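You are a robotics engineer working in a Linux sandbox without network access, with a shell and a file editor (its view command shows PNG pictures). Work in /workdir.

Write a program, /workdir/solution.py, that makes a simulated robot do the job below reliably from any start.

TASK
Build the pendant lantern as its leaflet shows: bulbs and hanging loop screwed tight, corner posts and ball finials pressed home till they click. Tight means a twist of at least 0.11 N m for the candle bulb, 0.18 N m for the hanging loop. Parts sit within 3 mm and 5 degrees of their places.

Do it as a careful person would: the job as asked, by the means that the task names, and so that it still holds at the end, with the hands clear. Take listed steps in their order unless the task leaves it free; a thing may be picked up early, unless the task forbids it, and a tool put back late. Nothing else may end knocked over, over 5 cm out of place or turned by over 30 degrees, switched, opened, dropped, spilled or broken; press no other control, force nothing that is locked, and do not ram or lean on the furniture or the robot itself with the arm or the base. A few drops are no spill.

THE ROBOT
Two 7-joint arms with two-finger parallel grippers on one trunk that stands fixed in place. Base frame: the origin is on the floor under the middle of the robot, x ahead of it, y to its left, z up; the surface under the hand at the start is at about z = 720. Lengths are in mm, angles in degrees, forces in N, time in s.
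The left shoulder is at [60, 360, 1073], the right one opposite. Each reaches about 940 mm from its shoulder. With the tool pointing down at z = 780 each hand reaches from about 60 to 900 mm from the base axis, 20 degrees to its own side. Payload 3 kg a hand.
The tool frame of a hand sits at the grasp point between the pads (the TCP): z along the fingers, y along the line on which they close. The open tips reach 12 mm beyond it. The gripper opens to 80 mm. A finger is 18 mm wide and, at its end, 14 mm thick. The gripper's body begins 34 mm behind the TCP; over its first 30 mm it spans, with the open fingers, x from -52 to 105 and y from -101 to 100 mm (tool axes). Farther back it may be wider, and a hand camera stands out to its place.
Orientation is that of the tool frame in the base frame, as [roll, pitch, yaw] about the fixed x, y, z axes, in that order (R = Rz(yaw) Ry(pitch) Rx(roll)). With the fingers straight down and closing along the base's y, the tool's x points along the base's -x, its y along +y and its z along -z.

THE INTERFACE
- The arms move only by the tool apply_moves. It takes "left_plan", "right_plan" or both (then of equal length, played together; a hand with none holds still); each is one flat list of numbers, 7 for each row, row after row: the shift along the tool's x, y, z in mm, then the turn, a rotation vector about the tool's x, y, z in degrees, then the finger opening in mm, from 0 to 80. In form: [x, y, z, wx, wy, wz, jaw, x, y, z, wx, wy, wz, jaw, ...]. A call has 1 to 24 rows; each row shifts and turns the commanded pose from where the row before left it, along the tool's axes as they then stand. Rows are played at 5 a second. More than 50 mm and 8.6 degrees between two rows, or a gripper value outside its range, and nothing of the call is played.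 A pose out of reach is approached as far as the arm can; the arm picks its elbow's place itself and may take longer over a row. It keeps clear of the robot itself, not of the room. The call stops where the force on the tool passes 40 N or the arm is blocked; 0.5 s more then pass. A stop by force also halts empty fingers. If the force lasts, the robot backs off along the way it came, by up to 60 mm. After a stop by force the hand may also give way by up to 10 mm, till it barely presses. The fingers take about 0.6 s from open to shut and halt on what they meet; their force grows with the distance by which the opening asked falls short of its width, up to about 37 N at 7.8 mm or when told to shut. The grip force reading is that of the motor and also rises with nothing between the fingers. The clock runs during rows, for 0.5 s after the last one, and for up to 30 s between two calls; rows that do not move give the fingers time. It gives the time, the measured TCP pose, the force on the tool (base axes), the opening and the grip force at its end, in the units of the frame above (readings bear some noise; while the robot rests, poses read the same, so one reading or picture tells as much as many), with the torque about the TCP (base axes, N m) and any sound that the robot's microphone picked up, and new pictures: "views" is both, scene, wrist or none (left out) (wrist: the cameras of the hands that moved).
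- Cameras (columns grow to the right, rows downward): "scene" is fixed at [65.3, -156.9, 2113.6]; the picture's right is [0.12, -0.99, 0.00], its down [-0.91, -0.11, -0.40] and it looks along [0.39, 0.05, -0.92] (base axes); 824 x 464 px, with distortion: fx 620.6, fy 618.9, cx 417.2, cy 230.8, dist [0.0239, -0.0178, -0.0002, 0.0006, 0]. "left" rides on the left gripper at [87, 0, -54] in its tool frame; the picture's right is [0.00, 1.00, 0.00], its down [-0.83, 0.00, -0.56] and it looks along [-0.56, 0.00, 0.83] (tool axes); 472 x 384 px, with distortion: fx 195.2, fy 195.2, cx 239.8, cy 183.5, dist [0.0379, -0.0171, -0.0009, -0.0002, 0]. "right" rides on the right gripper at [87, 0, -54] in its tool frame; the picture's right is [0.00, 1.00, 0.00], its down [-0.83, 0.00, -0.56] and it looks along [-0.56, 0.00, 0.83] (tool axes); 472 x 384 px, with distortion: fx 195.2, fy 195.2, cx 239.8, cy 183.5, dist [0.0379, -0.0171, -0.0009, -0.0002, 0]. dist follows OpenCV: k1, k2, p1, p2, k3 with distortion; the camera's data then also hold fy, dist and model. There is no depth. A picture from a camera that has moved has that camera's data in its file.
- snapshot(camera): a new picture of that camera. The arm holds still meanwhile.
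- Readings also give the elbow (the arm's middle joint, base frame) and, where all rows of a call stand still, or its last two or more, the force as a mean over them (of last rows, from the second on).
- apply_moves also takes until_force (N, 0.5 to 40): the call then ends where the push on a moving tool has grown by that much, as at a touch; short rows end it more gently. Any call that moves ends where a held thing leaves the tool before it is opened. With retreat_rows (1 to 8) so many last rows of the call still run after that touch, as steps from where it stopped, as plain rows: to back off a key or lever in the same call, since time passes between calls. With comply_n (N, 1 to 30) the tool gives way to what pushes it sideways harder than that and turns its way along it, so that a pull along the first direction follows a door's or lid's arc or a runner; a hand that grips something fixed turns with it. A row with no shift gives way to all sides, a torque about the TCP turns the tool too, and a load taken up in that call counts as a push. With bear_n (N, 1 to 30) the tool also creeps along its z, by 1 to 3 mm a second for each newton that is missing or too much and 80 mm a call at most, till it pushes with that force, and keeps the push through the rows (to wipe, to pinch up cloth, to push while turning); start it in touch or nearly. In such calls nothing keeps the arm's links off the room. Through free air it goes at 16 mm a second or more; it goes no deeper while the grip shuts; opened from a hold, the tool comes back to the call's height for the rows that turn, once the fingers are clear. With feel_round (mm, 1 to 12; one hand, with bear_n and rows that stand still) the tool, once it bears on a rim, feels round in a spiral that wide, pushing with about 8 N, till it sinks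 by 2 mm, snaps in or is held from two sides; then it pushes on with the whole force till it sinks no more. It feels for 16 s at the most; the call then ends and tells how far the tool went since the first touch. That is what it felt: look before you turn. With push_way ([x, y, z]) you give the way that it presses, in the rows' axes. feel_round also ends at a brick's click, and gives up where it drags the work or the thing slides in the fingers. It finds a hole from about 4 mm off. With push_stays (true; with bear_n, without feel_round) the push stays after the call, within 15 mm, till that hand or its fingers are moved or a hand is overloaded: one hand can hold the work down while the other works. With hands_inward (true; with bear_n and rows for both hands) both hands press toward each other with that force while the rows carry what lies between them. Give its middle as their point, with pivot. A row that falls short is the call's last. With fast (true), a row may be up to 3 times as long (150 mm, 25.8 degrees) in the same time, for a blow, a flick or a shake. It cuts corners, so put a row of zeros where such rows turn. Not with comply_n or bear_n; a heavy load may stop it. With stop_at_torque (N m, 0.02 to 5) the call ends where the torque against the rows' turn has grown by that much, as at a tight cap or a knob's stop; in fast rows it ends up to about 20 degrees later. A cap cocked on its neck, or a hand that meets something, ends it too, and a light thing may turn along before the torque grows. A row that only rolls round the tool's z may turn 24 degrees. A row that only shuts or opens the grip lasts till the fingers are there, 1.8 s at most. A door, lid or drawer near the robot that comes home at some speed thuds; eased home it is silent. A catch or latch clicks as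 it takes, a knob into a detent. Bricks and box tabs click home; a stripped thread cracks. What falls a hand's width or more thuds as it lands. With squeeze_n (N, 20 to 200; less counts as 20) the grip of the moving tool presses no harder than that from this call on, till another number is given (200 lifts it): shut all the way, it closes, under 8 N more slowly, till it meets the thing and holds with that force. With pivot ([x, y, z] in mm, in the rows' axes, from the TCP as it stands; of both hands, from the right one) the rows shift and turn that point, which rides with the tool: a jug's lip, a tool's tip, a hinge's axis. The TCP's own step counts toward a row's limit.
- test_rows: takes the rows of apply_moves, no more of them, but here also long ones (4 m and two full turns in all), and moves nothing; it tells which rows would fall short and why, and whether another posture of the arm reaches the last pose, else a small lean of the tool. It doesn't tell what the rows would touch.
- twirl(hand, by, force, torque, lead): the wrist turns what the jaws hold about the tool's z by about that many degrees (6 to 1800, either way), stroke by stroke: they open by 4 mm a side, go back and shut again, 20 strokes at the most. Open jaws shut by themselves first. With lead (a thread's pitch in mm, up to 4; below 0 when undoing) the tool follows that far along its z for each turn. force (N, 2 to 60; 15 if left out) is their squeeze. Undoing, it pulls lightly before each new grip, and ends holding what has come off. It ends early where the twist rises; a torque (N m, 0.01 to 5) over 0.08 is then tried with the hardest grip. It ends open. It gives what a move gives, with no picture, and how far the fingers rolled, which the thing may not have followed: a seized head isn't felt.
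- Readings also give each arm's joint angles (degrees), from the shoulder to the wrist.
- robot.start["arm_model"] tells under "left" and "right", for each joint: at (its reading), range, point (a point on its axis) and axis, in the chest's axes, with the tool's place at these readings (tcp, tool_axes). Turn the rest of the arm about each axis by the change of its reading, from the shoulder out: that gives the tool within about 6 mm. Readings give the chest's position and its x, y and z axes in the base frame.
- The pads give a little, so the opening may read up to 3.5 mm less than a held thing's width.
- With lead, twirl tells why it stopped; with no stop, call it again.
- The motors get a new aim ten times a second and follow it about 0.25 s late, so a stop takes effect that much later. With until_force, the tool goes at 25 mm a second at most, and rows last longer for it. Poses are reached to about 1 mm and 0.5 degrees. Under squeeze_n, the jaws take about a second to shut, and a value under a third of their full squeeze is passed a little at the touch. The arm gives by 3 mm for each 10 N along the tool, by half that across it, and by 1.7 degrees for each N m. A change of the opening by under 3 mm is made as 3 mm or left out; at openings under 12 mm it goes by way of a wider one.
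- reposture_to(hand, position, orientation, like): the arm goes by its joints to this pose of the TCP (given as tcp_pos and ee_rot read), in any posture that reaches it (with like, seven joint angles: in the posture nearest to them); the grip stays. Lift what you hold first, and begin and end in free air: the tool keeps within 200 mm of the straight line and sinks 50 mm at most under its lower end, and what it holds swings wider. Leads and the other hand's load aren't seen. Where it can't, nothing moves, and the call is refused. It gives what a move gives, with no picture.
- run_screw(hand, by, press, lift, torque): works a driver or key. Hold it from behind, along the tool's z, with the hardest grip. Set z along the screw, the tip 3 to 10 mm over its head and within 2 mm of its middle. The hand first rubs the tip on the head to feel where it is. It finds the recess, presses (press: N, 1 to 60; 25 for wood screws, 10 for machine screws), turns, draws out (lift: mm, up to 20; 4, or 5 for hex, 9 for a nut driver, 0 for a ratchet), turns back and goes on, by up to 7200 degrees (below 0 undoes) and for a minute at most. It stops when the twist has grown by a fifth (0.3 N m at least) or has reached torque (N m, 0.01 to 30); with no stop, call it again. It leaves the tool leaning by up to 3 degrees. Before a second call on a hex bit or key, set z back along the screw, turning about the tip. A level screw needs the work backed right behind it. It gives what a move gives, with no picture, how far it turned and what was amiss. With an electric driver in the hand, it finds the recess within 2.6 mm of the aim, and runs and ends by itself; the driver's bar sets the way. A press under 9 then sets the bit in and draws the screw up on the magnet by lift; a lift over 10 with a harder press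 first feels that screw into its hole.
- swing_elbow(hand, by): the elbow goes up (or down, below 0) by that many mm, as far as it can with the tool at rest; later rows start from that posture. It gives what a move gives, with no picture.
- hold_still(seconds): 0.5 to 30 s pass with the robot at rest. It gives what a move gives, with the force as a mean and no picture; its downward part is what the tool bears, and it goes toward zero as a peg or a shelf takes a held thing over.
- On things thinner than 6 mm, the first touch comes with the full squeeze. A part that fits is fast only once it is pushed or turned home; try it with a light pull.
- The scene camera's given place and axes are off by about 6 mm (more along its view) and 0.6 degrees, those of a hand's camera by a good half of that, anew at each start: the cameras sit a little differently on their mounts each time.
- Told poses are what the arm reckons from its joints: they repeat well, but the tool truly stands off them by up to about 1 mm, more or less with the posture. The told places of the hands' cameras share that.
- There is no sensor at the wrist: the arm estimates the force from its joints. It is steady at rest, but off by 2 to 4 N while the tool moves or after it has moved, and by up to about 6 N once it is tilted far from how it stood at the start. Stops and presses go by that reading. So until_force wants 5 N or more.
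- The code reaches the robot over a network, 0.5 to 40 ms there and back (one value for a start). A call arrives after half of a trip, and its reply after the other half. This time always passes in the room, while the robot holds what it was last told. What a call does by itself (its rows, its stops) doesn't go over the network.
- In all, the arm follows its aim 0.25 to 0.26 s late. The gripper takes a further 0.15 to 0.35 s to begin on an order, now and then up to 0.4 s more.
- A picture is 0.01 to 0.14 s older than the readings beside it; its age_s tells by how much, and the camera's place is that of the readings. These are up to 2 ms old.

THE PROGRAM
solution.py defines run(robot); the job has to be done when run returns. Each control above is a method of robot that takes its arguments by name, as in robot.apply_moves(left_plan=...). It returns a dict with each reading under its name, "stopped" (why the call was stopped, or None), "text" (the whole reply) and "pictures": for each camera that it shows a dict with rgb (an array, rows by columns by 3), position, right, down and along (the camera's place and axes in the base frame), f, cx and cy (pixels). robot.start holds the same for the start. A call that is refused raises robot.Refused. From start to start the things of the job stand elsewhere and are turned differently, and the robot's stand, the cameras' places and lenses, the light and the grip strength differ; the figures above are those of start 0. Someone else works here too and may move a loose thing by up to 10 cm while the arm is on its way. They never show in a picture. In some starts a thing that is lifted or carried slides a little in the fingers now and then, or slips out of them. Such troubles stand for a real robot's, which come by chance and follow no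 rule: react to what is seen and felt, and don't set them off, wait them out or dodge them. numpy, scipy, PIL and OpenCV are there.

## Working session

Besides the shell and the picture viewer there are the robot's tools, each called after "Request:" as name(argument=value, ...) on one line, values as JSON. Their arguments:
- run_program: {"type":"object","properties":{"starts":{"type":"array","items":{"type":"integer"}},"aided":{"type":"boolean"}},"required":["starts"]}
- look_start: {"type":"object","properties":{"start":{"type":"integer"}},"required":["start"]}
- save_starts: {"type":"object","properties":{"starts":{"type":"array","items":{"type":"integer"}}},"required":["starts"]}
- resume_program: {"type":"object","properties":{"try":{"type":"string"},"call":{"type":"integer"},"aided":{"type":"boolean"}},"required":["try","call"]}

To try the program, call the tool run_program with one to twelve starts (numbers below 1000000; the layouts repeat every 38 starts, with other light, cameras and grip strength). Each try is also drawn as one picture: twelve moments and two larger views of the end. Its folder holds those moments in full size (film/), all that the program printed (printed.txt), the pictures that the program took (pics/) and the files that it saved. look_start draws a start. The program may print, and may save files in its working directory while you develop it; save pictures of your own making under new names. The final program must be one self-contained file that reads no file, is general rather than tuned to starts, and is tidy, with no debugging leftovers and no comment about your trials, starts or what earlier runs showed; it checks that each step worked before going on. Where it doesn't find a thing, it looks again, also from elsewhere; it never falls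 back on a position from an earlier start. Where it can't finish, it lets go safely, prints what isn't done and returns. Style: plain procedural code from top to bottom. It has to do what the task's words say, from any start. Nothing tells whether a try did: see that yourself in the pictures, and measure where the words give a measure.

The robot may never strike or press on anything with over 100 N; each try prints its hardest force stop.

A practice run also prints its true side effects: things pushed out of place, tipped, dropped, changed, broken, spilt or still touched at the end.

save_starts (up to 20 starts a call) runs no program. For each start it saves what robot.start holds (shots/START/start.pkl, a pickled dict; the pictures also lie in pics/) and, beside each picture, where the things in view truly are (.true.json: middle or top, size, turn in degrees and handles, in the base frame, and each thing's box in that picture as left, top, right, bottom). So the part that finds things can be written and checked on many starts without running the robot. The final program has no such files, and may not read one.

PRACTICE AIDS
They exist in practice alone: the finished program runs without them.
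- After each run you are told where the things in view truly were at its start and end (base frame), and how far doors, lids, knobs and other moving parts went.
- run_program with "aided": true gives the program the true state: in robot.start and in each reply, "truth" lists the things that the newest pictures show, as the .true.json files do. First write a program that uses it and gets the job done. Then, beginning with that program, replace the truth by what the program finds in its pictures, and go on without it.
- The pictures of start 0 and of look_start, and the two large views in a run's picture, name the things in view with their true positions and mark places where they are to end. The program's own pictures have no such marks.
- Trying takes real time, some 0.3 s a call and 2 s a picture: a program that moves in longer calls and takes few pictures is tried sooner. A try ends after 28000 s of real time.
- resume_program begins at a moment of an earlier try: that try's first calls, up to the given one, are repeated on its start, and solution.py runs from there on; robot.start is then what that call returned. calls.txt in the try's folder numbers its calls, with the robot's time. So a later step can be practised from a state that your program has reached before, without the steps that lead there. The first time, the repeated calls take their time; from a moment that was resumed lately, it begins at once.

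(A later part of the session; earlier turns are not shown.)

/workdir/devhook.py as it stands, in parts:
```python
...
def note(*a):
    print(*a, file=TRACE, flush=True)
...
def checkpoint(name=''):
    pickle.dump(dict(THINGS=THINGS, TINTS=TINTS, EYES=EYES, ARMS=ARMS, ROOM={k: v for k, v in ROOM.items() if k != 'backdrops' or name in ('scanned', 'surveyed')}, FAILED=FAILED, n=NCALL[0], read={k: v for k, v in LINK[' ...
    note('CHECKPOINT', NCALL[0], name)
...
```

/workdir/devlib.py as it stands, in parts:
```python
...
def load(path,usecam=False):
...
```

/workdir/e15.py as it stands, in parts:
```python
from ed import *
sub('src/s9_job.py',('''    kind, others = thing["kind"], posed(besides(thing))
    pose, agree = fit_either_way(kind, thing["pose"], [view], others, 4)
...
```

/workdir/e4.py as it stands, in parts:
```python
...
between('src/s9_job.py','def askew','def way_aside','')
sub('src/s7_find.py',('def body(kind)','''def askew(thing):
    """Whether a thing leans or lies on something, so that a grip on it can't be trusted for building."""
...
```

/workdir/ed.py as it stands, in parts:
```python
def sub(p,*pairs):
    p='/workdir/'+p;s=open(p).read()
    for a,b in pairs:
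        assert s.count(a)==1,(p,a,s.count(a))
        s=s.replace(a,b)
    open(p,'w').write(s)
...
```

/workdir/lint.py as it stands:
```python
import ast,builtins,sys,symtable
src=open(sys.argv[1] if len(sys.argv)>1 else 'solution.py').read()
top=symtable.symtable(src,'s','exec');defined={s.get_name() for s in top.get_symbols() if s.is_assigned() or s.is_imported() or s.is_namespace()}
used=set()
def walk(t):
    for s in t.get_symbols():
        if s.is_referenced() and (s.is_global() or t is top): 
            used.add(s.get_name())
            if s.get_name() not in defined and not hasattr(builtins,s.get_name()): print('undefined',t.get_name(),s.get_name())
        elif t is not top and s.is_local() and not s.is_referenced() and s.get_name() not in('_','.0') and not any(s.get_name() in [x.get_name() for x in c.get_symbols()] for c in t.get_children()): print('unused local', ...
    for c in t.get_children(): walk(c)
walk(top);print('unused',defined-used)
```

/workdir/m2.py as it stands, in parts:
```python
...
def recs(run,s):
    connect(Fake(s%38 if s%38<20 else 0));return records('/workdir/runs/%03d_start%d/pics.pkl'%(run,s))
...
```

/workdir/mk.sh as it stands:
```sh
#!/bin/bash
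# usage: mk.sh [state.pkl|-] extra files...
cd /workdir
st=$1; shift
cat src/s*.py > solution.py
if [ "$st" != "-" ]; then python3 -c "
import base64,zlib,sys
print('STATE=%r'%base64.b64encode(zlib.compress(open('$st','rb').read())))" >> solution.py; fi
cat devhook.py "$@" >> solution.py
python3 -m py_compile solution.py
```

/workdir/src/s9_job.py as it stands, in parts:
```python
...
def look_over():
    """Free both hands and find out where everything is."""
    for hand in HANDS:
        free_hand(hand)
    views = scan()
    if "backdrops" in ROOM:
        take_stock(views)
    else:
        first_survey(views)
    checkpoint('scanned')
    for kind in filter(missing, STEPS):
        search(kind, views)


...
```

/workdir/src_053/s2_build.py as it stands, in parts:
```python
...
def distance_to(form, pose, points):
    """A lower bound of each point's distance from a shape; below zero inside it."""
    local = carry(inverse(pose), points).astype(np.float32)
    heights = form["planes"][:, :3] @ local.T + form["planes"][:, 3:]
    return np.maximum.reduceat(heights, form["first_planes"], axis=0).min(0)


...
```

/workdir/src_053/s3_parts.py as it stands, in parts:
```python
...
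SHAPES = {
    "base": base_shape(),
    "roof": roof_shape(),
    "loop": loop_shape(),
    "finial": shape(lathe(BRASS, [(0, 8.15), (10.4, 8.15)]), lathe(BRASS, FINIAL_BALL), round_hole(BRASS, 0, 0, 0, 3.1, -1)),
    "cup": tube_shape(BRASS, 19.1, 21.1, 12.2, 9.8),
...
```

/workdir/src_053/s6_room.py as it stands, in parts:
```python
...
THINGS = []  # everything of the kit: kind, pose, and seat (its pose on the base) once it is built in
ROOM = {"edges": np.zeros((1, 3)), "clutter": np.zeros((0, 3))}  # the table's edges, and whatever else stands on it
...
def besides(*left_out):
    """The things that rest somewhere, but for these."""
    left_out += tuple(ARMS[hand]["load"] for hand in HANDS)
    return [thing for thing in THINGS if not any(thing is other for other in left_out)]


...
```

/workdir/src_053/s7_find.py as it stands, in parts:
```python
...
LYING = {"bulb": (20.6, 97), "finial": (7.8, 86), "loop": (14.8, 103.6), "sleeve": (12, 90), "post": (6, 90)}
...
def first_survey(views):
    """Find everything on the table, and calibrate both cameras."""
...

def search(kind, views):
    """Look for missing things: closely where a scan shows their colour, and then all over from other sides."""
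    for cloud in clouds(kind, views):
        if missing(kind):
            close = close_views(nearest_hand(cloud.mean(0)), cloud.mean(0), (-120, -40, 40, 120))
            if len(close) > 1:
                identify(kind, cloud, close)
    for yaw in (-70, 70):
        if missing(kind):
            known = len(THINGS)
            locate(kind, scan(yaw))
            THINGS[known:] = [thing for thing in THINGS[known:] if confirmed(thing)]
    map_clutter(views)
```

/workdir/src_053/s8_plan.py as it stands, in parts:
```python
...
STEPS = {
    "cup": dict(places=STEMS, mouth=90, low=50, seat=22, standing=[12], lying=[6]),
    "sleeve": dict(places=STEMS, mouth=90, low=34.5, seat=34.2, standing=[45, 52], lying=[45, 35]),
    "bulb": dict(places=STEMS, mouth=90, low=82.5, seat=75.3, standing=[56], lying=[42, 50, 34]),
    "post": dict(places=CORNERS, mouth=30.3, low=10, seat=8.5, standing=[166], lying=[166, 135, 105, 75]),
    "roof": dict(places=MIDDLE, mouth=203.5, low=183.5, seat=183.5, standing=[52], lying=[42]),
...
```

View /workdir/v/a.png

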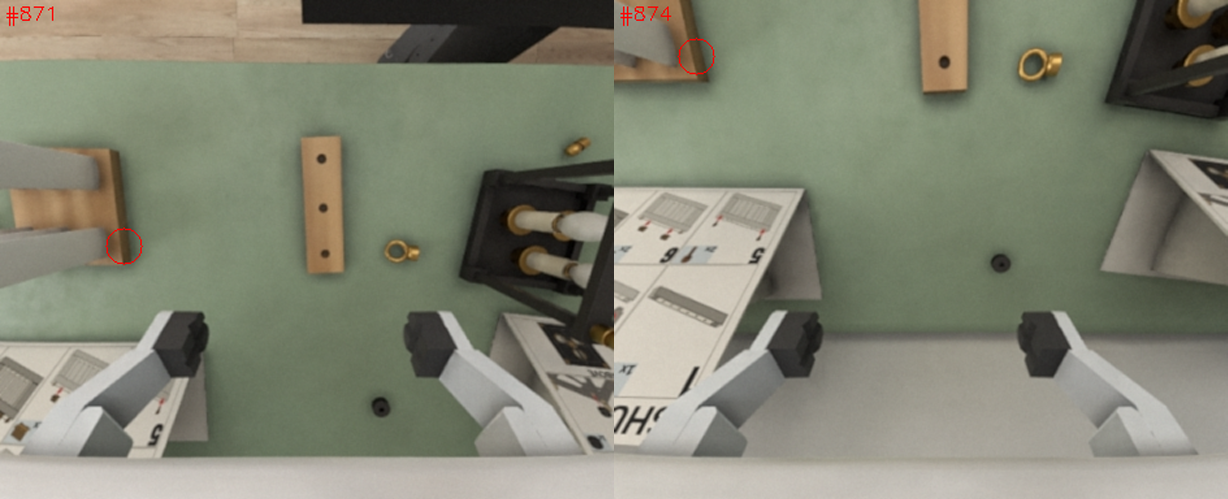

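```bash
cd /workdir; cat slips.py | head -40; python3 slips.py 2>&1 | tail -75 | cut -c1-150
```

```text
import re,glob,sys
import numpy as np
for d in sorted(sum((glob.glob('runs/%03d_*'%int(r)) for r in sys.argv[1:]),[])):
    L=open(d+'/trace.txt').read().split('\n');last=None;t0=None;out=[];base=None
    for l in L:
        m=re.match(r'#(\d+) t(\d+) \w \S+ +(\{.*?\})? *\[([^\]]*)\].* w ([\d.]+) ([\d.]+)',l)
        if l.startswith('PLAN'): t0=None;plan=l;goal=np.array(l.split(' to [')[1].split(']')[0].split(),float)
        if m:
            last=m
            if t0 is None and m[3] and 'squeeze' in m[3] and float(m[6])>15: t0=int(m[2]);p0=np.array(m[4].split(),float)
        if l.startswith('SETBACK') and 'slipped' in l:
            p=np.array(last[4].split(),float)
            out.append('%s #%s +%ds h%d d%d g%d'%(l.split()[2],last[1],int(last[2])-t0,p[2]-720,np.linalg.norm((p-p0)[:2]),np.linalg.norm((p-goal)[:2])))
    if out: print(d[5:],'; '.join(out))
```

```bash
cd /workdir; cat > slips2.py <<'E'
import re,glob,sys,pickle,os
import numpy as np
rows=[]
for d in sorted(glob.glob('runs/0[345]*_start*')):
    if not os.path.exists(d+'/trace.txt'): continue
    L=open(d+'/trace.txt',errors='ignore').read().split('\n');last=None;t0=None
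    E=None
    for f in sorted(glob.glob(d+'/state_*.pkl'),key=os.path.getsize)[:1]:
        try: E=pickle.load(open(f,'rb'))['ROOM'].get('edges')
        except Exception as e: pass
    if E is None or len(E)<3: continue
    done='is built' in open(d+'/printed.txt').read()
    for i,l in enumerate(L):
        m=re.match(r'#(\d+) t(\d+) \w (\S+) +(\{.*?\})? *\[([^\]]*)\].* w ([\d.]+) ([\d.]+)',l)
        if l.startswith('PLAN'): t0=None;goal=np.array(l.split(' to [')[1].split(']')[0].split(),float)
        if m:
            last=m
            if t0 is None and m[4] and 'squeeze' in m[4] and float(m[7])>15: t0=int(m[2]);p0=np.array(m[5].split(),float)
        if l.startswith('SETBACK') and 'slipped' in l and t0:
            p=np.array(last[5].split(),float)
            lost=any('to be seen' in x for x in L[i:] if x.startswith('SETBACK')) and not any('slipped' in x and x.split()[2]==l.split()[2] for x in L[i+1:] if x.startswith('SETBACK'))
            lost=lost and any(l.split()[2]+' is to be seen' in x for x in L[i:] if x.startswith('SETBACK'))
            rows.append((l.split()[2],int(p[2]-720),int(-(p[:2]@E[:,:2].T+E[:,2]).max()),int(np.linalg.norm((p-p0)[:2])),int(np.linalg.norm((p-goal)[:2])),'LOST' if lost and not done else '' if done else 'x',d[5:]))
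for k in sorted(set(r[0] for r in rows)):
    print(k,' '.join('h%d/in%d/d%d/g%d%s'%r[1:6] for r in sorted(rows) if r[0]==k))
print(len(rows))
E
python3 slips2.py
```

```text
collar h58/in102/d0/g206 h128/in228/d26/g174 h158/in202/d18/g165
cup h24/in163/d0/g220 h24/in240/d0/g471 h42/in185/d0/g402x h51/in155/d80/g175 h57/in123/d0/g287 h58/in154/d100/g82 h88/in88/d0/g245x h113/in149/d47/g187 h127/in323/d9/g253x h362/in-60/d384/g712
finial h41/in111/d63/g361 h45/in171/d140/g368 h49/in211/d0/g290 h59/in47/d0/g305 h59/in134/d0/g129 h60/in94/d0/g295 h61/in215/d149/g344 h118/in121/d60/g158 h135/in269/d0/g200 h164/in76/d1/g356x h165/in47/d26/g316 h196/in120/d19/g92 h220/in47/d0/g381 h257/in48/d1/g258x h257/in96/d43/g211 h258/in192/d195/g189 h259/in276/d289/g93 h282/in177/d149/g365 h297/in125/d149/g265LOST h358/in40/d358/g549 h358/in139/d945/g643 h359/in40/d874/g496 h360/in-60/d689/g598 h360/in-59/d796/g466 h360/in40/d917/g481 h360/in141/d694/g788 h361/in-60/d602/g303 h361/in-58/d795/g761x
loop h37/in265/d0/g268x h45/in183/d141/g232 h48/in45/d0/g323 h48/in46/d0/g323 h53/in45/d0/g325 h61/in198/d1/g100 h116/in307/d218/g167 h160/in130/d50/g230
post h211/in142/d406/g1x h219/in77/d1/g358x h220/in76/d233/g276x h220/in186/d212/g267 h220/in289/d242/g56x h221/in188/d270/g124x h222/in122/d158/g255x h222/in205/d136/g172 h244/in193/d111/g363x h376/in68/d4/g436x
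roof h356/in-61/d778/g614 h358/in-7/d823/g602 h359/in40/d770/g576
sleeve h84/in192/d0/g216 h86/in281/d0/g268 h151/in21/d0/g260 h361/in-9/d251/g424x
66
```

```bash
cd /workdir; cat > y7.py <<'E'
exec(open("m2.py").read())
import re
n=0
for d in sorted(glob.glob('runs/05[13]_start*')+glob.glob('runs/049_*')):
    for l in open(d+'/trace.txt',errors='ignore'):
        if l.startswith('CHECKPOINT') and 'scanned' in l:
            k=int(l.split()[1]);S=pickle.load(open(f'{d}/state_{k}.pkl','rb'));n+=1
            for t in S['THINGS']:
                if t['seat'] is None and t['kind'] in STEPS:
                    g=distance_to(SHAPES[t['kind']],t['pose'],S['ROOM']['clutter']).min()
                    if g<20: print(d[5:],k,t['kind'],t['pose'][:3,3].round(),'%.0f'%g)
print(n)
E
python3 y7.py | tail -40
```

```text
Traceback (most recent call last):
  File "/workdir/y7.py", line 7, in <module>
    k=int(l.split()[1]);S=pickle.load(open(f'{d}/state_{k}.pkl','rb'));n+=1
                                      ~~~~^^^^^^^^^^^^^^^^^^^^^^^^^^^
FileNotFoundError: [Errno 2] No such file or directory: 'runs/049_start117/state_68.pkl'
```

```bash
cd /workdir; sed -i 's/k=int(l.split()\[1\]);S=/k=int(l.split()[1])\n            if not os.path.exists(f"{d}\/state_{k}.pkl"): continue\n            S=/' y7.py; python3 y7.py | tail -40
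```

```text
051_start163 543 loop [891. -94. 735.] 16
051_start163 828 loop [891. -93. 735.] 15
051_start163 1059 loop [891. -93. 735.] 15
051_start163 1165 loop [891. -93. 735.] 15
051_start163 1205 loop [892. -93. 735.] 16
051_start163 1286 loop [891. -93. 735.] 15
051_start163 1327 loop [892. -93. 735.] 16
051_start163 1367 loop [891. -93. 735.] 15
053_start258 906 finial [ 505. -766.  728.] 5
053_start258 952 finial [ 505. -766.  728.] 14
053_start258 1599 finial [ 505. -766.  728.] 14
053_start258 1645 finial [ 505. -767.  728.] 14
053_start258 1686 finial [ 505. -766.  728.] 13
112
```

```bash
cd /workdir; cat > e16.py <<'E'
from ed import *
sub('src/s7_find.py',('''def search(kind, views):''','''def drop_false_finds():
    """Forget parts that were seen beside other things on the table and that close pictures don't bear out."""
    doubtful = [thing for thing in THINGS if thing["seat"] is None and thing["kind"] in LYING
                and distance_to(SHAPES[thing["kind"]], thing["pose"], ROOM["clutter"]).min() < 22]
    THINGS[:] = besides(*itertools.filterfalse(confirmed, doubtful))


def search(kind, views):'''))
sub('src/s7_find.py',('thing["kind"] in LYING\n                and distance_to','thing["kind"] in STEPS\n                and distance_to'))
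sub('src/s9_job.py',('''        first_survey(views)
    checkpoint('scanned')
''','''        first_survey(views)
    drop_false_finds()
    checkpoint('scanned')
'''))
E
python3 e16.py; grep -n "def drop_false" -A6 src/s7_find.py
cat > stop2.py <<'E'

def build(unsure):
    drop_false_finds()
    note('LOOSE', [(t['kind'], t['pose'][:3, 3]) for t in THINGS if t['seat'] is None])
E
python3 - <<'E'
exec(open("/workdir/m2.py").read())
# offline: would close views reject the false find?  use the nearest saved pictures
R=recs(53,258)
for r in R:
    if 1000<r['tag']<1600 and 'confirmed' in r['who']: print(r['tag'],r['who'],r['read'][r['hand']+'_tcp_pos'])
E
grep -n "confirmed" runs/053_start258/trace.txt | cut -c1-160 | head
```

```text
367:def drop_false_finds():
368-    """Forget parts that were seen beside other things on the table and that close pictures don't bear out."""
369-    doubtful = [thing for thing in THINGS if thing["seat"] is None and thing["kind"] in STEPS
370-                and distance_to(SHAPES[thing["kind"]], thing["pose"], ROOM["clutter"]).min() < 22]
371-    THINGS[:] = besides(*itertools.filterfalse(confirmed, doubtful))
372-
373-
1193 ['search', 'confirmed', 'close_views'] [381.8, -679.4, 931.3]
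1196 ['search', 'confirmed', 'close_views'] [317.9, -764.9, 881.0]
1368 ['search', 'confirmed', 'close_views'] [384.2, -680.7, 930.4]
1371 ['search', 'confirmed', 'close_views'] [287.2, -761.9, 930.7]
1556 ['search', 'confirmed', 'close_views'] [384.7, -680.5, 930.9]
1559 ['search', 'confirmed', 'close_views'] [287.6, -762.0, 930.6]
1570:#1193 look 259 ['search', 'confirmed', 'close_views']
1573:#1196 look 260 ['search', 'confirmed', 'close_views']
1574:   fit finial confirmed moved [-1.3 -1.1 -0. ] [ 0.  -7.5 -0.5] agree 0.25 
1575:   fit finial confirmed moved [ 0.7 -3.2  0. ] [-0.   5.6  0.4] agree 0.28 
1756:#1368 look 313 ['search', 'confirmed', 'close_views']
1759:#1371 look 314 ['search', 'confirmed', 'close_views']
1760:   fit finial confirmed moved [-2.1 -3.4  0. ] [-0.  -4.6 -0.3] agree 0.31 
1761:   fit finial confirmed moved [-0.8  1.5 -0. ] [ 0.  -6.2 -0.4] agree 0.24 
1956:#1556 look 371 ['search', 'confirmed', 'close_views']
1959:#1559 look 372 ['search', 'confirmed', 'close_views']
```

```bash
cd /workdir; ./mk.sh -; python3 lint.py | grep -v "unused local"; rm -rf src_054; cp -r src src_054
```

```text
undefined restore STATE
unused {'skin', 'time', 'core'}
```

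Request:
run_program(starts=[228,229,230,231,232,233,234,235,236,237,238,240])

```text
start 228: the program ran to its end; ended at 2046 s after 862 calls; force stops 0; side effects: none; picture: runs/054_start228/film.png
truly, at the start (base frame, mm): lantern base middle [675.0, -150.0, 765.0], turned -90.0 degrees; drip cup middle [587.0, -451.0, 726.0], turned 118.0 degrees; candle sleeve middle [541.0, -381.0, 747.0], turned 169.0 degrees; drip cup middle [598.0, -316.0, 726.0], turned 25.0 degrees; candle sleeve middle [523.0, -44.0, 747.0], turned 87.0 degrees; drip cup middle [811.0, -140.0, 726.0], turned 100.0 degrees; candle sleeve middle [835.0, -67.0, 747.0], turned -158.0 degrees; lantern roof middle [715.0, 78.0, 756.0], turned -88.0 degrees; crown collar middle [735.0, -564.0, 726.0], turned -89.0 degrees; candle bulb middle [866.0, -494.0, 736.0], turned -126.0 degrees; candle bulb middle [534.0, -177.0, 736.0], turned -114.0 degrees; candle bulb middle [533.0, -249.0, 736.0], turned 7.0 degrees; corner post middle [557.0, 249.0, 825.0], turned -89.0 degrees; ball finial middle [483.0, -198.0, 729.0], turned -151.0 degrees; corner post middle [613.0, 250.0, 825.0], turned -89.0 degrees; ball finial middle [488.0, 59.0, 729.0], turned 142.0 degrees
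truly, at the end (base frame, mm): lantern base middle [674.0, -150.0, 765.0], turned -90.0 degrees; drip cup middle [656.0, -182.0, 748.0], turned 104.0 degrees; candle sleeve middle [655.0, -182.0, 781.0], turned 169.0 degrees; drip cup middle [711.0, -149.0, 748.0], turned 26.0 degrees; candle sleeve middle [710.0, -150.0, 781.0], turned 88.0 degrees; drip cup middle [656.0, -118.0, 748.0], turned 41.0 degrees; candle sleeve middle [655.0, -118.0, 781.0], turned 174.0 degrees; lantern roof middle [674.0, -150.0, 939.0], turned -90.0 degrees; crown collar middle [673.0, -150.0, 961.0], turned -86.0 degrees; candle bulb middle [655.0, -118.0, 837.0], turned 148.0 degrees; candle bulb middle [711.0, -150.0, 837.0], turned -64.0 degrees; candle bulb middle [656.0, -182.0, 837.0], turned -139.0 degrees; corner post middle [747.0, -222.0, 826.0], turned -90.0 degrees; ball finial middle [601.0, -223.0, 928.0], turned -82.0 degrees; corner post middle [746.0, -76.0, 826.0], turned -89.0 degrees; corner post middle [601.0, -223.0, 826.0], turned -90.0 degrees
The lantern is built.

start 229: the program ran to its end; ended at 2100 s after 833 calls; force stops 0; side effects: none; picture: runs/054_start229/film.png
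truly, at the start (base frame, mm): lantern base middle [607.0, -17.0, 765.0], turned 178.0 degrees; drip cup middle [451.0, 110.0, 726.0], turned -149.0 degrees; candle sleeve middle [502.0, -329.0, 747.0], turned -170.0 degrees; drip cup middle [413.0, 184.0, 726.0], turned -148.0 degrees; candle sleeve middle [573.0, -368.0, 747.0], turned -112.0 degrees; drip cup middle [384.0, -115.0, 726.0], turned 62.0 degrees; candle sleeve middle [659.0, 110.0, 747.0], turned -110.0 degrees; lantern roof middle [582.0, 261.0, 756.0], turned -98.0 degrees; crown collar middle [401.0, -286.0, 726.0], turned 159.0 degrees; candle bulb middle [464.0, -180.0, 736.0], turned -173.0 degrees; candle bulb middle [612.0, -180.0, 736.0], turned -24.0 degrees; candle bulb middle [356.0, -175.0, 736.0], turned 43.0 degrees; corner post middle [490.0, 433.0, 825.0], turned -90.0 degrees; ball finial middle [744.0, 157.0, 729.0], turned 39.0 degrees; corner post middle [546.0, 433.0, 825.0], turned -90.0 degrees; ball finial middle [391.0, 349.0, 729.0], turned 129.0 degrees
truly, at the end (base frame, mm): lantern base middle [607.0, -17.0, 765.0], turned 178.0 degrees; drip cup middle [606.0, -54.0, 748.0], turned -151.0 degrees; candle sleeve middle [575.0, 3.0, 781.0], turned -156.0 degrees; drip cup middle [639.0, 0.0, 748.0], turned -150.0 degrees; candle sleeve middle [640.0, 1.0, 781.0], turned -114.0 degrees; drip cup middle [576.0, 2.0, 748.0], turned 165.0 degrees; candle sleeve middle [606.0, -54.0, 781.0], turned -111.0 degrees; lantern roof middle [607.0, -17.0, 939.0], turned -93.0 degrees; crown collar middle [607.0, -18.0, 961.0], turned 157.0 degrees; candle bulb middle [640.0, 0.0, 837.0], turned 112.0 degrees; candle bulb middle [605.0, -54.0, 837.0], turned -128.0 degrees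; candle bulb middle [576.0, 3.0, 837.0], turned -144.0 degrees; corner post middle [537.0, 59.0, 826.0], turned -92.0 degrees; ball finial middle [537.0, 59.0, 928.0], turned 66.0 degrees; corner post middle [531.0, -87.0, 826.0], turned 178.0 degrees; ball finial middle [531.0, -87.0, 928.0], turned -107.0 degrees
The lantern is built.

start 230: the program ran to its end; ended at 2468 s after 1073 calls; force stops 0; side effects: none; picture: runs/054_start230/film.png
truly, at the start (base frame, mm): lantern base middle [547.0, -34.0, 765.0], turned 0.0 degrees; drip cup middle [480.0, -463.0, 726.0], turned 91.0 degrees; candle sleeve middle [357.0, -133.0, 747.0], turned 67.0 degrees; drip cup middle [364.0, -245.0, 726.0], turned -16.0 degrees; candle sleeve middle [262.0, -114.0, 747.0], turned -155.0 degrees; drip cup middle [693.0, -169.0, 726.0], turned -59.0 degrees; candle sleeve middle [512.0, -266.0, 747.0], turned -155.0 degrees; lantern roof middle [516.0, 170.0, 756.0], turned -89.0 degrees; crown collar middle [343.0, -72.0, 726.0], turned -47.0 degrees; candle bulb middle [632.0, -178.0, 736.0], turned -44.0 degrees; candle bulb middle [476.0, -215.0, 736.0], turned -71.0 degrees; candle bulb middle [548.0, -167.0, 736.0], turned -140.0 degrees; corner post middle [321.0, 313.0, 825.0], turned -89.0 degrees; ball finial middle [374.0, 217.0, 729.0], turned 80.0 degrees; corner post middle [377.0, 313.0, 825.0], turned -89.0 degrees; ball finial middle [540.0, 349.0, 729.0], turned -177.0 degrees
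truly, at the end (base frame, mm): lantern base middle [546.0, -35.0, 765.0], turned -1.0 degrees; drip cup middle [547.0, 2.0, 748.0], turned 110.0 degrees; candle sleeve middle [578.0, -54.0, 781.0], turned 67.0 degrees; drip cup middle [578.0, -54.0, 748.0], turned -16.0 degrees; candle sleeve middle [514.0, -54.0, 781.0], turned -156.0 degrees; drip cup middle [514.0, -54.0, 748.0], turned -45.0 degrees; candle sleeve middle [547.0, 1.0, 781.0], turned -158.0 degrees; lantern roof middle [546.0, -35.0, 939.0], turned -91.0 degrees; crown collar middle [546.0, -35.0, 961.0], turned -48.0 degrees; candle bulb middle [547.0, 2.0, 837.0], turned 158.0 degrees; candle bulb middle [578.0, -54.0, 837.0], turned -66.0 degrees; candle bulb middle [514.0, -53.0, 837.0], turned 173.0 degrees; corner post middle [474.0, 39.0, 826.0], turned -90.0 degrees; ball finial middle [618.0, -109.0, 928.0], turned -87.0 degrees; corner post middle [618.0, -109.0, 826.0], turned -91.0 degrees; ball finial middle [474.0, 39.0, 928.0], turned 78.0 degrees
Setback: the cup slipped out of the fingers.
Setback: the roof slipped out of the fingers.
Setback: a collar is no longer where it was.
Setback: there is no clear way for the right hand.
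The lantern is built.

start 231: the program ran to its end; ended at 2501 s after 1031 calls; force stops 0; side effects: none; picture: runs/054_start231/film.png
truly, at the start (base frame, mm): lantern base middle [701.0, -58.0, 765.0], turned 89.0 degrees; drip cup middle [667.0, -227.0, 726.0], turned 23.0 degrees; candle sleeve middle [553.0, -353.0, 747.0], turned 7.0 degrees; drip cup middle [575.0, -164.0, 726.0], turned -176.0 degrees; candle sleeve middle [546.0, 35.0, 747.0], turned 62.0 degrees; drip cup middle [832.0, 28.0, 726.0], turned -72.0 degrees; candle sleeve middle [824.0, -146.0, 747.0], turned 77.0 degrees; lantern roof middle [779.0, 173.0, 756.0], turned -90.0 degrees; crown collar middle [619.0, -298.0, 726.0], turned 50.0 degrees; candle bulb middle [689.0, -433.0, 736.0], turned 78.0 degrees; candle bulb middle [901.0, -283.0, 736.0], turned -84.0 degrees; candle bulb middle [544.0, -263.0, 736.0], turned 151.0 degrees; corner post middle [586.0, 324.0, 825.0], turned -95.0 degrees; ball finial middle [555.0, -117.0, 729.0], turned -62.0 degrees; corner post middle [642.0, 319.0, 825.0], turned -95.0 degrees; ball finial middle [570.0, 135.0, 729.0], turned 141.0 degrees
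truly, at the end (base frame, mm): lantern base middle [700.0, -59.0, 765.0], turned 89.0 degrees; candle sleeve middle [719.0, -27.0, 781.0], turned 7.0 degrees; drip cup middle [719.0, -27.0, 748.0], turned -178.0 degrees; candle sleeve middle [719.0, -91.0, 781.0], turned 61.0 degrees; drip cup middle [662.0, -58.0, 748.0], turned -60.0 degrees; lantern roof middle [700.0, -59.0, 939.0], turned -92.0 degrees; crown collar middle [701.0, -58.0, 961.0], turned 49.0 degrees; candle bulb middle [719.0, -27.0, 837.0], turned 159.0 degrees; candle bulb middle [663.0, -58.0, 837.0], turned 174.0 degrees; candle bulb middle [718.0, -91.0, 837.0], turned -67.0 degrees; corner post middle [628.0, 16.0, 826.0], turned -91.0 degrees; corner post middle [625.0, -130.0, 826.0], turned 89.0 degrees; ball finial middle [774.0, 13.0, 928.0], turned 76.0 degrees; corner post middle [774.0, 13.0, 826.0], turned 89.0 degrees; ball finial middle [628.0, 16.0, 928.0], turned 96.0 degrees; corner post middle [771.0, -133.0, 826.0], turned -1.0 degrees
Setback: it took a push to get at a bulb.
Setback: it took a push to get at a bulb.
Setback: a finial is no longer where it was.
The lantern is built.

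start 232: the program ran to its end; ended at 2147 s after 953 calls; force stops 0; side effects: none; picture: runs/054_start232/film.png
truly, at the start (base frame, mm): lantern base middle [661.0, 63.0, 765.0], turned -83.0 degrees; drip cup middle [639.0, -199.0, 726.0], turned 107.0 degrees; candle sleeve middle [478.0, -212.0, 747.0], turned 175.0 degrees; drip cup middle [832.0, 78.0, 726.0], turned 159.0 degrees; candle sleeve middle [817.0, -193.0, 747.0], turned 52.0 degrees; drip cup middle [547.0, -133.0, 726.0], turned 162.0 degrees; candle sleeve middle [474.0, 89.0, 747.0], turned 6.0 degrees; lantern roof middle [718.0, 271.0, 756.0], turned -88.0 degrees; crown collar middle [612.0, -382.0, 726.0], turned 11.0 degrees; candle bulb middle [599.0, -162.0, 736.0], turned 142.0 degrees; candle bulb middle [498.0, -7.0, 736.0], turned -147.0 degrees; candle bulb middle [558.0, -61.0, 736.0], turned 115.0 degrees; corner post middle [497.0, 438.0, 825.0], turned -98.0 degrees; ball finial middle [477.0, 247.0, 729.0], turned 150.0 degrees; corner post middle [553.0, 430.0, 825.0], turned -98.0 degrees; ball finial middle [515.0, 145.0, 729.0], turned -31.0 degrees
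truly, at the end (base frame, mm): lantern base middle [661.0, 63.0, 765.0], turned -83.0 degrees; drip cup middle [647.0, 29.0, 748.0], turned 99.0 degrees; candle sleeve middle [698.0, 68.0, 781.0], turned 166.0 degrees; drip cup middle [638.0, 92.0, 748.0], turned 166.0 degrees; candle sleeve middle [638.0, 92.0, 781.0], turned 43.0 degrees; drip cup middle [698.0, 66.0, 748.0], turned 154.0 degrees; lantern roof middle [661.0, 63.0, 939.0], turned -84.0 degrees; crown collar middle [661.0, 62.0, 961.0], turned 10.0 degrees; candle bulb middle [646.0, 29.0, 837.0], turned -12.0 degrees; candle bulb middle [639.0, 92.0, 837.0], turned 166.0 degrees; candle bulb middle [698.0, 67.0, 837.0], turned 108.0 degrees; corner post middle [580.0, 127.0, 826.0], turned -83.0 degrees; ball finial middle [742.0, -1.0, 928.0], turned -103.0 degrees; corner post middle [597.0, -18.0, 826.0], turned -83.0 degrees; ball finial middle [597.0, -18.0, 928.0], turned -65.0 degrees; corner post middle [725.0, 144.0, 826.0], turned -83.0 degrees
The lantern is built.

start 233: the program ran to its end; ended at 2152 s after 852 calls; force stops 0; side effects: none; picture: runs/054_start233/film.png
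truly, at the start (base frame, mm): lantern base middle [627.0, -9.0, 765.0], turned -82.0 degrees; drip cup middle [464.0, 126.0, 726.0], turned 101.0 degrees; candle sleeve middle [702.0, -163.0, 747.0], turned 87.0 degrees; drip cup middle [820.0, -167.0, 726.0], turned 116.0 degrees; candle sleeve middle [762.0, -27.0, 747.0], turned -38.0 degrees; drip cup middle [691.0, -448.0, 726.0], turned -150.0 degrees; candle sleeve middle [443.0, 35.0, 747.0], turned 53.0 degrees; lantern roof middle [660.0, 214.0, 756.0], turned -175.0 degrees; crown collar middle [815.0, -254.0, 726.0], turned -166.0 degrees; candle bulb middle [614.0, -156.0, 736.0], turned -71.0 degrees; candle bulb middle [404.0, -244.0, 736.0], turned -179.0 degrees; candle bulb middle [738.0, -205.0, 736.0], turned -156.0 degrees; corner post middle [592.0, 387.0, 825.0], turned -93.0 degrees; ball finial middle [435.0, -72.0, 729.0], turned 9.0 degrees; corner post middle [648.0, 383.0, 825.0], turned -93.0 degrees; ball finial middle [421.0, 293.0, 729.0], turned -142.0 degrees
truly, at the end (base frame, mm): lantern base middle [627.0, -9.0, 765.0], turned -82.0 degrees; drip cup middle [604.0, 20.0, 748.0], turned 109.0 degrees; drip cup middle [663.0, -4.0, 748.0], turned -126.0 degrees; candle sleeve middle [663.0, -4.0, 781.0], turned 45.0 degrees; lantern roof middle [627.0, -9.0, 939.0], turned -172.0 degrees; crown collar middle [626.0, -8.0, 961.0], turned -174.0 degrees; candle bulb middle [613.0, -43.0, 837.0], turned -72.0 degrees; candle bulb middle [663.0, -3.0, 837.0], turned -43.0 degrees; corner post middle [544.0, 53.0, 826.0], turned -82.0 degrees; ball finial middle [544.0, 53.0, 928.0], turned 122.0 degrees; corner post middle [709.0, -70.0, 826.0], turned -81.0 degrees; corner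 post middle [565.0, -92.0, 826.0], turned -81.0 degrees; ball finial middle [565.0, -92.0, 928.0], turned -152.0 degrees; hanging loop middle [627.0, -9.0, 992.0], turned -157.0 degrees; louvre middle [545.0, -638.0, 809.0], turned -90.0 degrees; louvre middle [545.0, -690.0, 809.0], turned -90.0 degrees
The lantern is built.

start 234: the program ran to its end; ended at 2046 s after 821 calls; force stops 0; side effects: none; picture: runs/054_start234/film.png
truly, at the start (base frame, mm): lantern base middle [675.0, -68.0, 765.0], turned 5.0 degrees; drip cup middle [526.0, -241.0, 726.0], turned 144.0 degrees; candle sleeve middle [614.0, -234.0, 747.0], turned 143.0 degrees; drip cup middle [429.0, -279.0, 726.0], turned -2.0 degrees; candle sleeve middle [724.0, -244.0, 747.0], turned 50.0 degrees; drip cup middle [463.0, -414.0, 726.0], turned 103.0 degrees; candle sleeve middle [705.0, -474.0, 747.0], turned -172.0 degrees; lantern roof middle [600.0, 161.0, 756.0], turned -83.0 degrees; crown collar middle [518.0, -135.0, 726.0], turned -61.0 degrees; candle bulb middle [744.0, -394.0, 736.0], turned 61.0 degrees; candle bulb middle [760.0, -337.0, 736.0], turned 166.0 degrees; candle bulb middle [480.0, -313.0, 736.0], turned -169.0 degrees; corner post middle [586.0, 341.0, 825.0], turned -95.0 degrees; ball finial middle [472.0, -14.0, 729.0], turned 101.0 degrees; corner post middle [642.0, 336.0, 825.0], turned -95.0 degrees; ball finial middle [449.0, -220.0, 729.0], turned 176.0 degrees
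truly, at the end (base frame, mm): lantern base middle [674.0, -68.0, 765.0], turned 5.0 degrees; drip cup middle [708.0, -84.0, 748.0], turned 149.0 degrees; candle sleeve middle [643.0, -90.0, 781.0], turned 147.0 degrees; drip cup middle [645.0, -89.0, 748.0], turned 4.0 degrees; candle sleeve middle [707.0, -84.0, 781.0], turned 55.0 degrees; drip cup middle [670.0, -31.0, 748.0], turned 78.0 degrees; candle sleeve middle [670.0, -32.0, 781.0], turned -166.0 degrees; lantern roof middle [674.0, -68.0, 939.0], turned -86.0 degrees; crown collar middle [674.0, -68.0, 961.0], turned -57.0 degrees; candle bulb middle [644.0, -90.0, 837.0], turned -88.0 degrees; candle bulb middle [708.0, -84.0, 837.0], turned -72.0 degrees; candle bulb middle [671.0, -32.0, 837.0], turned 163.0 degrees; corner post middle [595.0, -2.0, 826.0], turned -85.0 degrees; ball finial middle [740.0, 11.0, 928.0], turned 60.0 degrees; corner post middle [608.0, -148.0, 826.0], turned 95.0 degrees; ball finial middle [608.0, -148.0, 928.0], turned -176.0 degrees
The lantern is built.

start 235: the program ran to its end; ended at 2020 s after 884 calls; force stops 0; side effects: none; picture: runs/054_start235/film.png
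truly, at the start (base frame, mm): lantern base middle [680.0, -81.0, 765.0], turned -92.0 degrees; drip cup middle [545.0, -8.0, 726.0], turned -22.0 degrees; candle sleeve middle [679.0, -237.0, 747.0], turned 24.0 degrees; drip cup middle [792.0, -242.0, 726.0], turned 81.0 degrees; candle sleeve middle [527.0, -81.0, 747.0], turned -148.0 degrees; drip cup middle [709.0, -463.0, 726.0], turned -157.0 degrees; candle sleeve middle [496.0, -140.0, 747.0], turned 1.0 degrees; lantern roof middle [716.0, 162.0, 756.0], turned -87.0 degrees; crown collar middle [809.0, -77.0, 726.0], turned 19.0 degrees; candle bulb middle [624.0, -370.0, 736.0], turned -38.0 degrees; candle bulb middle [563.0, -235.0, 736.0], turned -145.0 degrees; candle bulb middle [903.0, -370.0, 736.0], turned -99.0 degrees; corner post middle [605.0, 321.0, 825.0], turned -93.0 degrees; ball finial middle [585.0, 157.0, 729.0], turned 22.0 degrees; corner post middle [661.0, 318.0, 825.0], turned -93.0 degrees; ball finial middle [507.0, 101.0, 729.0], turned -77.0 degrees
truly, at the end (base frame, mm): lantern base middle [680.0, -81.0, 765.0], turned -92.0 degrees; drip cup middle [660.0, -113.0, 748.0], turned -23.0 degrees; candle sleeve middle [717.0, -82.0, 781.0], turned 21.0 degrees; drip cup middle [662.0, -48.0, 748.0], turned 28.0 degrees; candle sleeve middle [659.0, -113.0, 781.0], turned -153.0 degrees; drip cup middle [717.0, -83.0, 748.0], turned -159.0 degrees; candle sleeve middle [662.0, -48.0, 781.0], turned -4.0 degrees; lantern roof middle [716.0, 162.0, 756.0], turned -87.0 degrees; crown collar middle [660.0, -230.0, 726.0], turned 109.0 degrees; candle bulb middle [672.0, -82.0, 761.0], turned -63.0 degrees; candle bulb middle [717.0, -83.0, 837.0], turned -69.0 degrees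; candle bulb middle [660.0, -113.0, 837.0], turned -84.0 degrees; corner post middle [605.0, 321.0, 825.0], turned -93.0 degrees; ball finial middle [585.0, 157.0, 729.0], turned 22.0 degrees; corner post middle [661.0, 318.0, 825.0], turned -93.0 degrees; ball finial middle [507.0, 101.0, 729.0], turned -77.0 degrees
Setback: a cup is no longer where it was.
Setback: the bulb has left its thread.
Setback: no bulb is within reach.
Setback: no bulb is within reach.
Setback: no bulb is within reach.
Setback: no bulb is within reach.
Setback: no bulb is within reach.
Setback: no bulb is within reach.
Setback: no bulb is within reach.
Not built in: bulb, post, post, post, post, roof, finial, finial, finial, finial, collar, loop.

start 236: the program ran to its end; ended at 2246 s after 917 calls; force stops 0; side effects: none; picture: runs/054_start236/film.png
truly, at the start (base frame, mm): lantern base middle [570.0, -77.0, 765.0], turned -94.0 degrees; drip cup middle [625.0, -319.0, 726.0], turned 27.0 degrees; candle sleeve middle [387.0, 18.0, 747.0], turned 135.0 degrees; drip cup middle [448.0, -234.0, 726.0], turned -67.0 degrees; candle sleeve middle [737.0, -446.0, 747.0], turned -100.0 degrees; drip cup middle [746.0, -379.0, 726.0], turned -67.0 degrees; candle sleeve middle [504.0, -545.0, 747.0], turned -83.0 degrees; lantern roof middle [594.0, 125.0, 756.0], turned -90.0 degrees; crown collar middle [474.0, -317.0, 726.0], turned 93.0 degrees; candle bulb middle [740.0, -501.0, 736.0], turned 18.0 degrees; candle bulb middle [384.0, -155.0, 736.0], turned -44.0 degrees; candle bulb middle [737.0, -134.0, 736.0], turned 149.0 degrees; corner post middle [522.0, 268.0, 825.0], turned -83.0 degrees; ball finial middle [433.0, 118.0, 729.0], turned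 157.0 degrees; corner post middle [578.0, 275.0, 825.0], turned -83.0 degrees; ball finial middle [440.0, 259.0, 729.0], turned 125.0 degrees
truly, at the end (base frame, mm): lantern base middle [570.0, -77.0, 765.0], turned -94.0 degrees; drip cup middle [607.0, -81.0, 748.0], turned 23.0 degrees; candle sleeve middle [608.0, -80.0, 781.0], turned 131.0 degrees; drip cup middle [550.0, -109.0, 748.0], turned -70.0 degrees; candle sleeve middle [550.0, -109.0, 781.0], turned -90.0 degrees; drip cup middle [554.0, -44.0, 748.0], turned -71.0 degrees; candle sleeve middle [554.0, -44.0, 781.0], turned -86.0 degrees; lantern roof middle [570.0, -77.0, 939.0], turned -94.0 degrees; crown collar middle [570.0, -78.0, 961.0], turned 88.0 degrees; candle bulb middle [607.0, -80.0, 837.0], turned -55.0 degrees; candle bulb middle [550.0, -108.0, 837.0], turned -158.0 degrees; candle bulb middle [554.0, -44.0, 837.0], turned 172.0 degrees; corner post middle [502.0, 0.0, 826.0], turned -94.0 degrees; ball finial middle [492.0, -145.0, 928.0], turned -161.0 degrees; corner post middle [492.0, -145.0, 826.0], turned -94.0 degrees; ball finial middle [638.0, -155.0, 928.0], turned -88.0 degrees
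Setback: there is no clear way for the right hand.
The lantern is built.

start 237: the program ran to its end; ended at 2133 s after 893 calls; force stops 0; side effects: none; picture: runs/054_start237/film.png
truly, at the start (base frame, mm): lantern base middle [725.0, -5.0, 765.0], turned -81.0 degrees; drip cup middle [553.0, -22.0, 726.0], turned -179.0 degrees; candle sleeve middle [691.0, -231.0, 747.0], turned 180.0 degrees; drip cup middle [878.0, -206.0, 726.0], turned 178.0 degrees; candle sleeve middle [647.0, -156.0, 747.0], turned 9.0 degrees; drip cup middle [609.0, -250.0, 726.0], turned -135.0 degrees; candle sleeve middle [713.0, -412.0, 747.0], turned 85.0 degrees; lantern roof middle [801.0, 214.0, 756.0], turned -88.0 degrees; crown collar middle [701.0, -154.0, 726.0], turned -19.0 degrees; candle bulb middle [811.0, -200.0, 736.0], turned -60.0 degrees; candle bulb middle [745.0, -178.0, 736.0], turned -71.0 degrees; candle bulb middle [773.0, -443.0, 736.0], turned -94.0 degrees; corner post middle [675.0, 363.0, 825.0], turned -81.0 degrees; ball finial middle [527.0, 278.0, 729.0], turned 40.0 degrees; corner post middle [731.0, 372.0, 825.0], turned -81.0 degrees; ball finial middle [579.0, -127.0, 729.0], turned 32.0 degrees
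truly, at the end (base frame, mm): lantern base middle [723.0, -5.0, 765.0], turned -80.0 degrees; drip cup middle [760.0, 1.0, 748.0], turned 176.0 degrees; candle sleeve middle [760.0, 0.0, 781.0], turned 174.0 degrees; drip cup middle [700.0, 23.0, 748.0], turned 143.0 degrees; candle sleeve middle [710.0, -40.0, 781.0], turned 4.0 degrees; drip cup middle [711.0, -40.0, 748.0], turned -140.0 degrees; lantern roof middle [723.0, -5.0, 939.0], turned -81.0 degrees; crown collar middle [724.0, -6.0, 961.0], turned -10.0 degrees; candle bulb middle [700.0, 23.0, 837.0], turned 169.0 degrees; candle bulb middle [711.0, -40.0, 837.0], turned -70.0 degrees; candle bulb middle [760.0, 1.0, 837.0], turned -57.0 degrees; corner post middle [808.0, -65.0, 826.0], turned -80.0 degrees; ball finial middle [808.0, -65.0, 928.0], turned -108.0 degrees; corner post middle [783.0, 79.0, 826.0], turned -80.0 degrees; ball finial middle [639.0, 55.0, 928.0], turned 148.0 degrees; corner post middle [664.0, -89.0, 826.0], turned -80.0 degrees
Setback: the finial slipped out of the fingers.
The lantern is built.

start 238: the program ran to its end; ended at 2253 s after 967 calls; force stops 0; side effects: none; picture: runs/054_start238/film.png
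truly, at the start (base frame, mm): lantern base middle [675.0, 0.0, 765.0], turned -90.0 degrees; drip cup middle [858.0, -191.0, 726.0], turned 20.0 degrees; candle sleeve middle [463.0, 155.0, 747.0], turned 20.0 degrees; drip cup middle [565.0, -408.0, 726.0], turned -108.0 degrees; candle sleeve middle [832.0, -100.0, 747.0], turned 34.0 degrees; drip cup middle [490.0, -86.0, 726.0], turned -110.0 degrees; candle sleeve middle [480.0, -181.0, 747.0], turned -143.0 degrees; lantern roof middle [624.0, 219.0, 756.0], turned -94.0 degrees; crown collar middle [761.0, -148.0, 726.0], turned 169.0 degrees; candle bulb middle [477.0, -38.0, 735.0], turned 154.0 degrees; candle bulb middle [678.0, -238.0, 736.0], turned -43.0 degrees; candle bulb middle [722.0, -404.0, 736.0], turned 24.0 degrees; corner post middle [582.0, 373.0, 825.0], turned -89.0 degrees; ball finial middle [492.0, 372.0, 729.0], turned -142.0 degrees; corner post middle [638.0, 374.0, 825.0], turned -89.0 degrees; ball finial middle [518.0, 79.0, 729.0], turned 82.0 degrees
truly, at the end (base frame, mm): lantern base middle [673.0, -1.0, 765.0], turned -90.0 degrees; drip cup middle [655.0, 30.0, 748.0], turned 21.0 degrees; candle sleeve middle [710.0, -2.0, 781.0], turned 19.0 degrees; drip cup middle [711.0, -2.0, 748.0], turned -107.0 degrees; candle sleeve middle [654.0, 31.0, 781.0], turned 33.0 degrees; drip cup middle [655.0, -33.0, 748.0], turned 149.0 degrees; candle sleeve middle [655.0, -33.0, 781.0], turned -141.0 degrees; lantern roof middle [673.0, -1.0, 939.0], turned -90.0 degrees; crown collar middle [673.0, -2.0, 961.0], turned 160.0 degrees; candle bulb middle [710.0, -1.0, 837.0], turned -169.0 degrees; candle bulb middle [655.0, 31.0, 837.0], turned 160.0 degrees; candle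 bulb middle [655.0, -34.0, 837.0], turned -67.0 degrees; corner post middle [747.0, -74.0, 826.0], turned -90.0 degrees; ball finial middle [601.0, -75.0, 928.0], turned 177.0 degrees; corner post middle [601.0, -75.0, 826.0], turned -90.0 degrees; ball finial middle [747.0, -74.0, 928.0], turned -104.0 degrees
Setback: a finial is no longer where it was.
Setback: a collar is no longer where it was.
The lantern is built.

start 240: the program ran to its end; ended at 2490 s after 1116 calls; force stops 0; side effects: none; picture: runs/054_start240/film.png
truly, at the start (base frame, mm): lantern base middle [663.0, -1.0, 765.0], turned -79.0 degrees; drip cup middle [552.0, -234.0, 726.0], turned -69.0 degrees; candle sleeve middle [646.0, -134.0, 747.0], turned -52.0 degrees; drip cup middle [476.0, -26.0, 726.0], turned 21.0 degrees; candle sleeve middle [494.0, -206.0, 747.0], turned -9.0 degrees; drip cup middle [823.0, -220.0, 726.0], turned -86.0 degrees; candle sleeve middle [789.0, -138.0, 747.0], turned -131.0 degrees; lantern roof middle [651.0, 212.0, 756.0], turned -81.0 degrees; crown collar middle [697.0, -214.0, 726.0], turned 36.0 degrees; candle bulb middle [421.0, -284.0, 736.0], turned 123.0 degrees; candle bulb middle [664.0, -440.0, 735.0], turned -148.0 degrees; candle bulb middle [473.0, -97.0, 736.0], turned 34.0 degrees; corner post middle [560.0, 372.0, 825.0], turned -81.0 degrees; ball finial middle [438.0, 35.0, 729.0], turned -177.0 degrees; corner post middle [615.0, 380.0, 825.0], turned -81.0 degrees; ball finial middle [465.0, 380.0, 729.0], turned -97.0 degrees
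truly, at the end (base frame, mm): lantern base middle [662.0, -1.0, 765.0], turned -80.0 degrees; drip cup middle [651.0, -36.0, 748.0], turned -89.0 degrees; candle sleeve middle [650.0, -37.0, 781.0], turned -56.0 degrees; drip cup middle [699.0, 5.0, 748.0], turned 46.0 degrees; candle sleeve middle [699.0, 6.0, 781.0], turned -14.0 degrees; drip cup middle [639.0, 27.0, 748.0], turned -90.0 degrees; candle sleeve middle [638.0, 27.0, 781.0], turned -137.0 degrees; lantern roof middle [662.0, -1.0, 939.0], turned -80.0 degrees; crown collar middle [662.0, -1.0, 961.0], turned 45.0 degrees; candle bulb middle [650.0, -36.0, 837.0], turned -175.0 degrees; candle bulb middle [638.0, 27.0, 837.0], turned 176.0 degrees; candle bulb middle [699.0, 5.0, 837.0], turned -55.0 degrees; corner post middle [747.0, -60.0, 826.0], turned -80.0 degrees; ball finial middle [747.0, -60.0, 928.0], turned -103.0 degrees; corner post middle [604.0, -87.0, 826.0], turned -169.0 degrees; ball finial middle [577.0, 57.0, 928.0], turned 90.0 degrees
Setback: the bulb does not go onto its place.
Setback: the post slipped out of the fingers.
The lantern is built.
```

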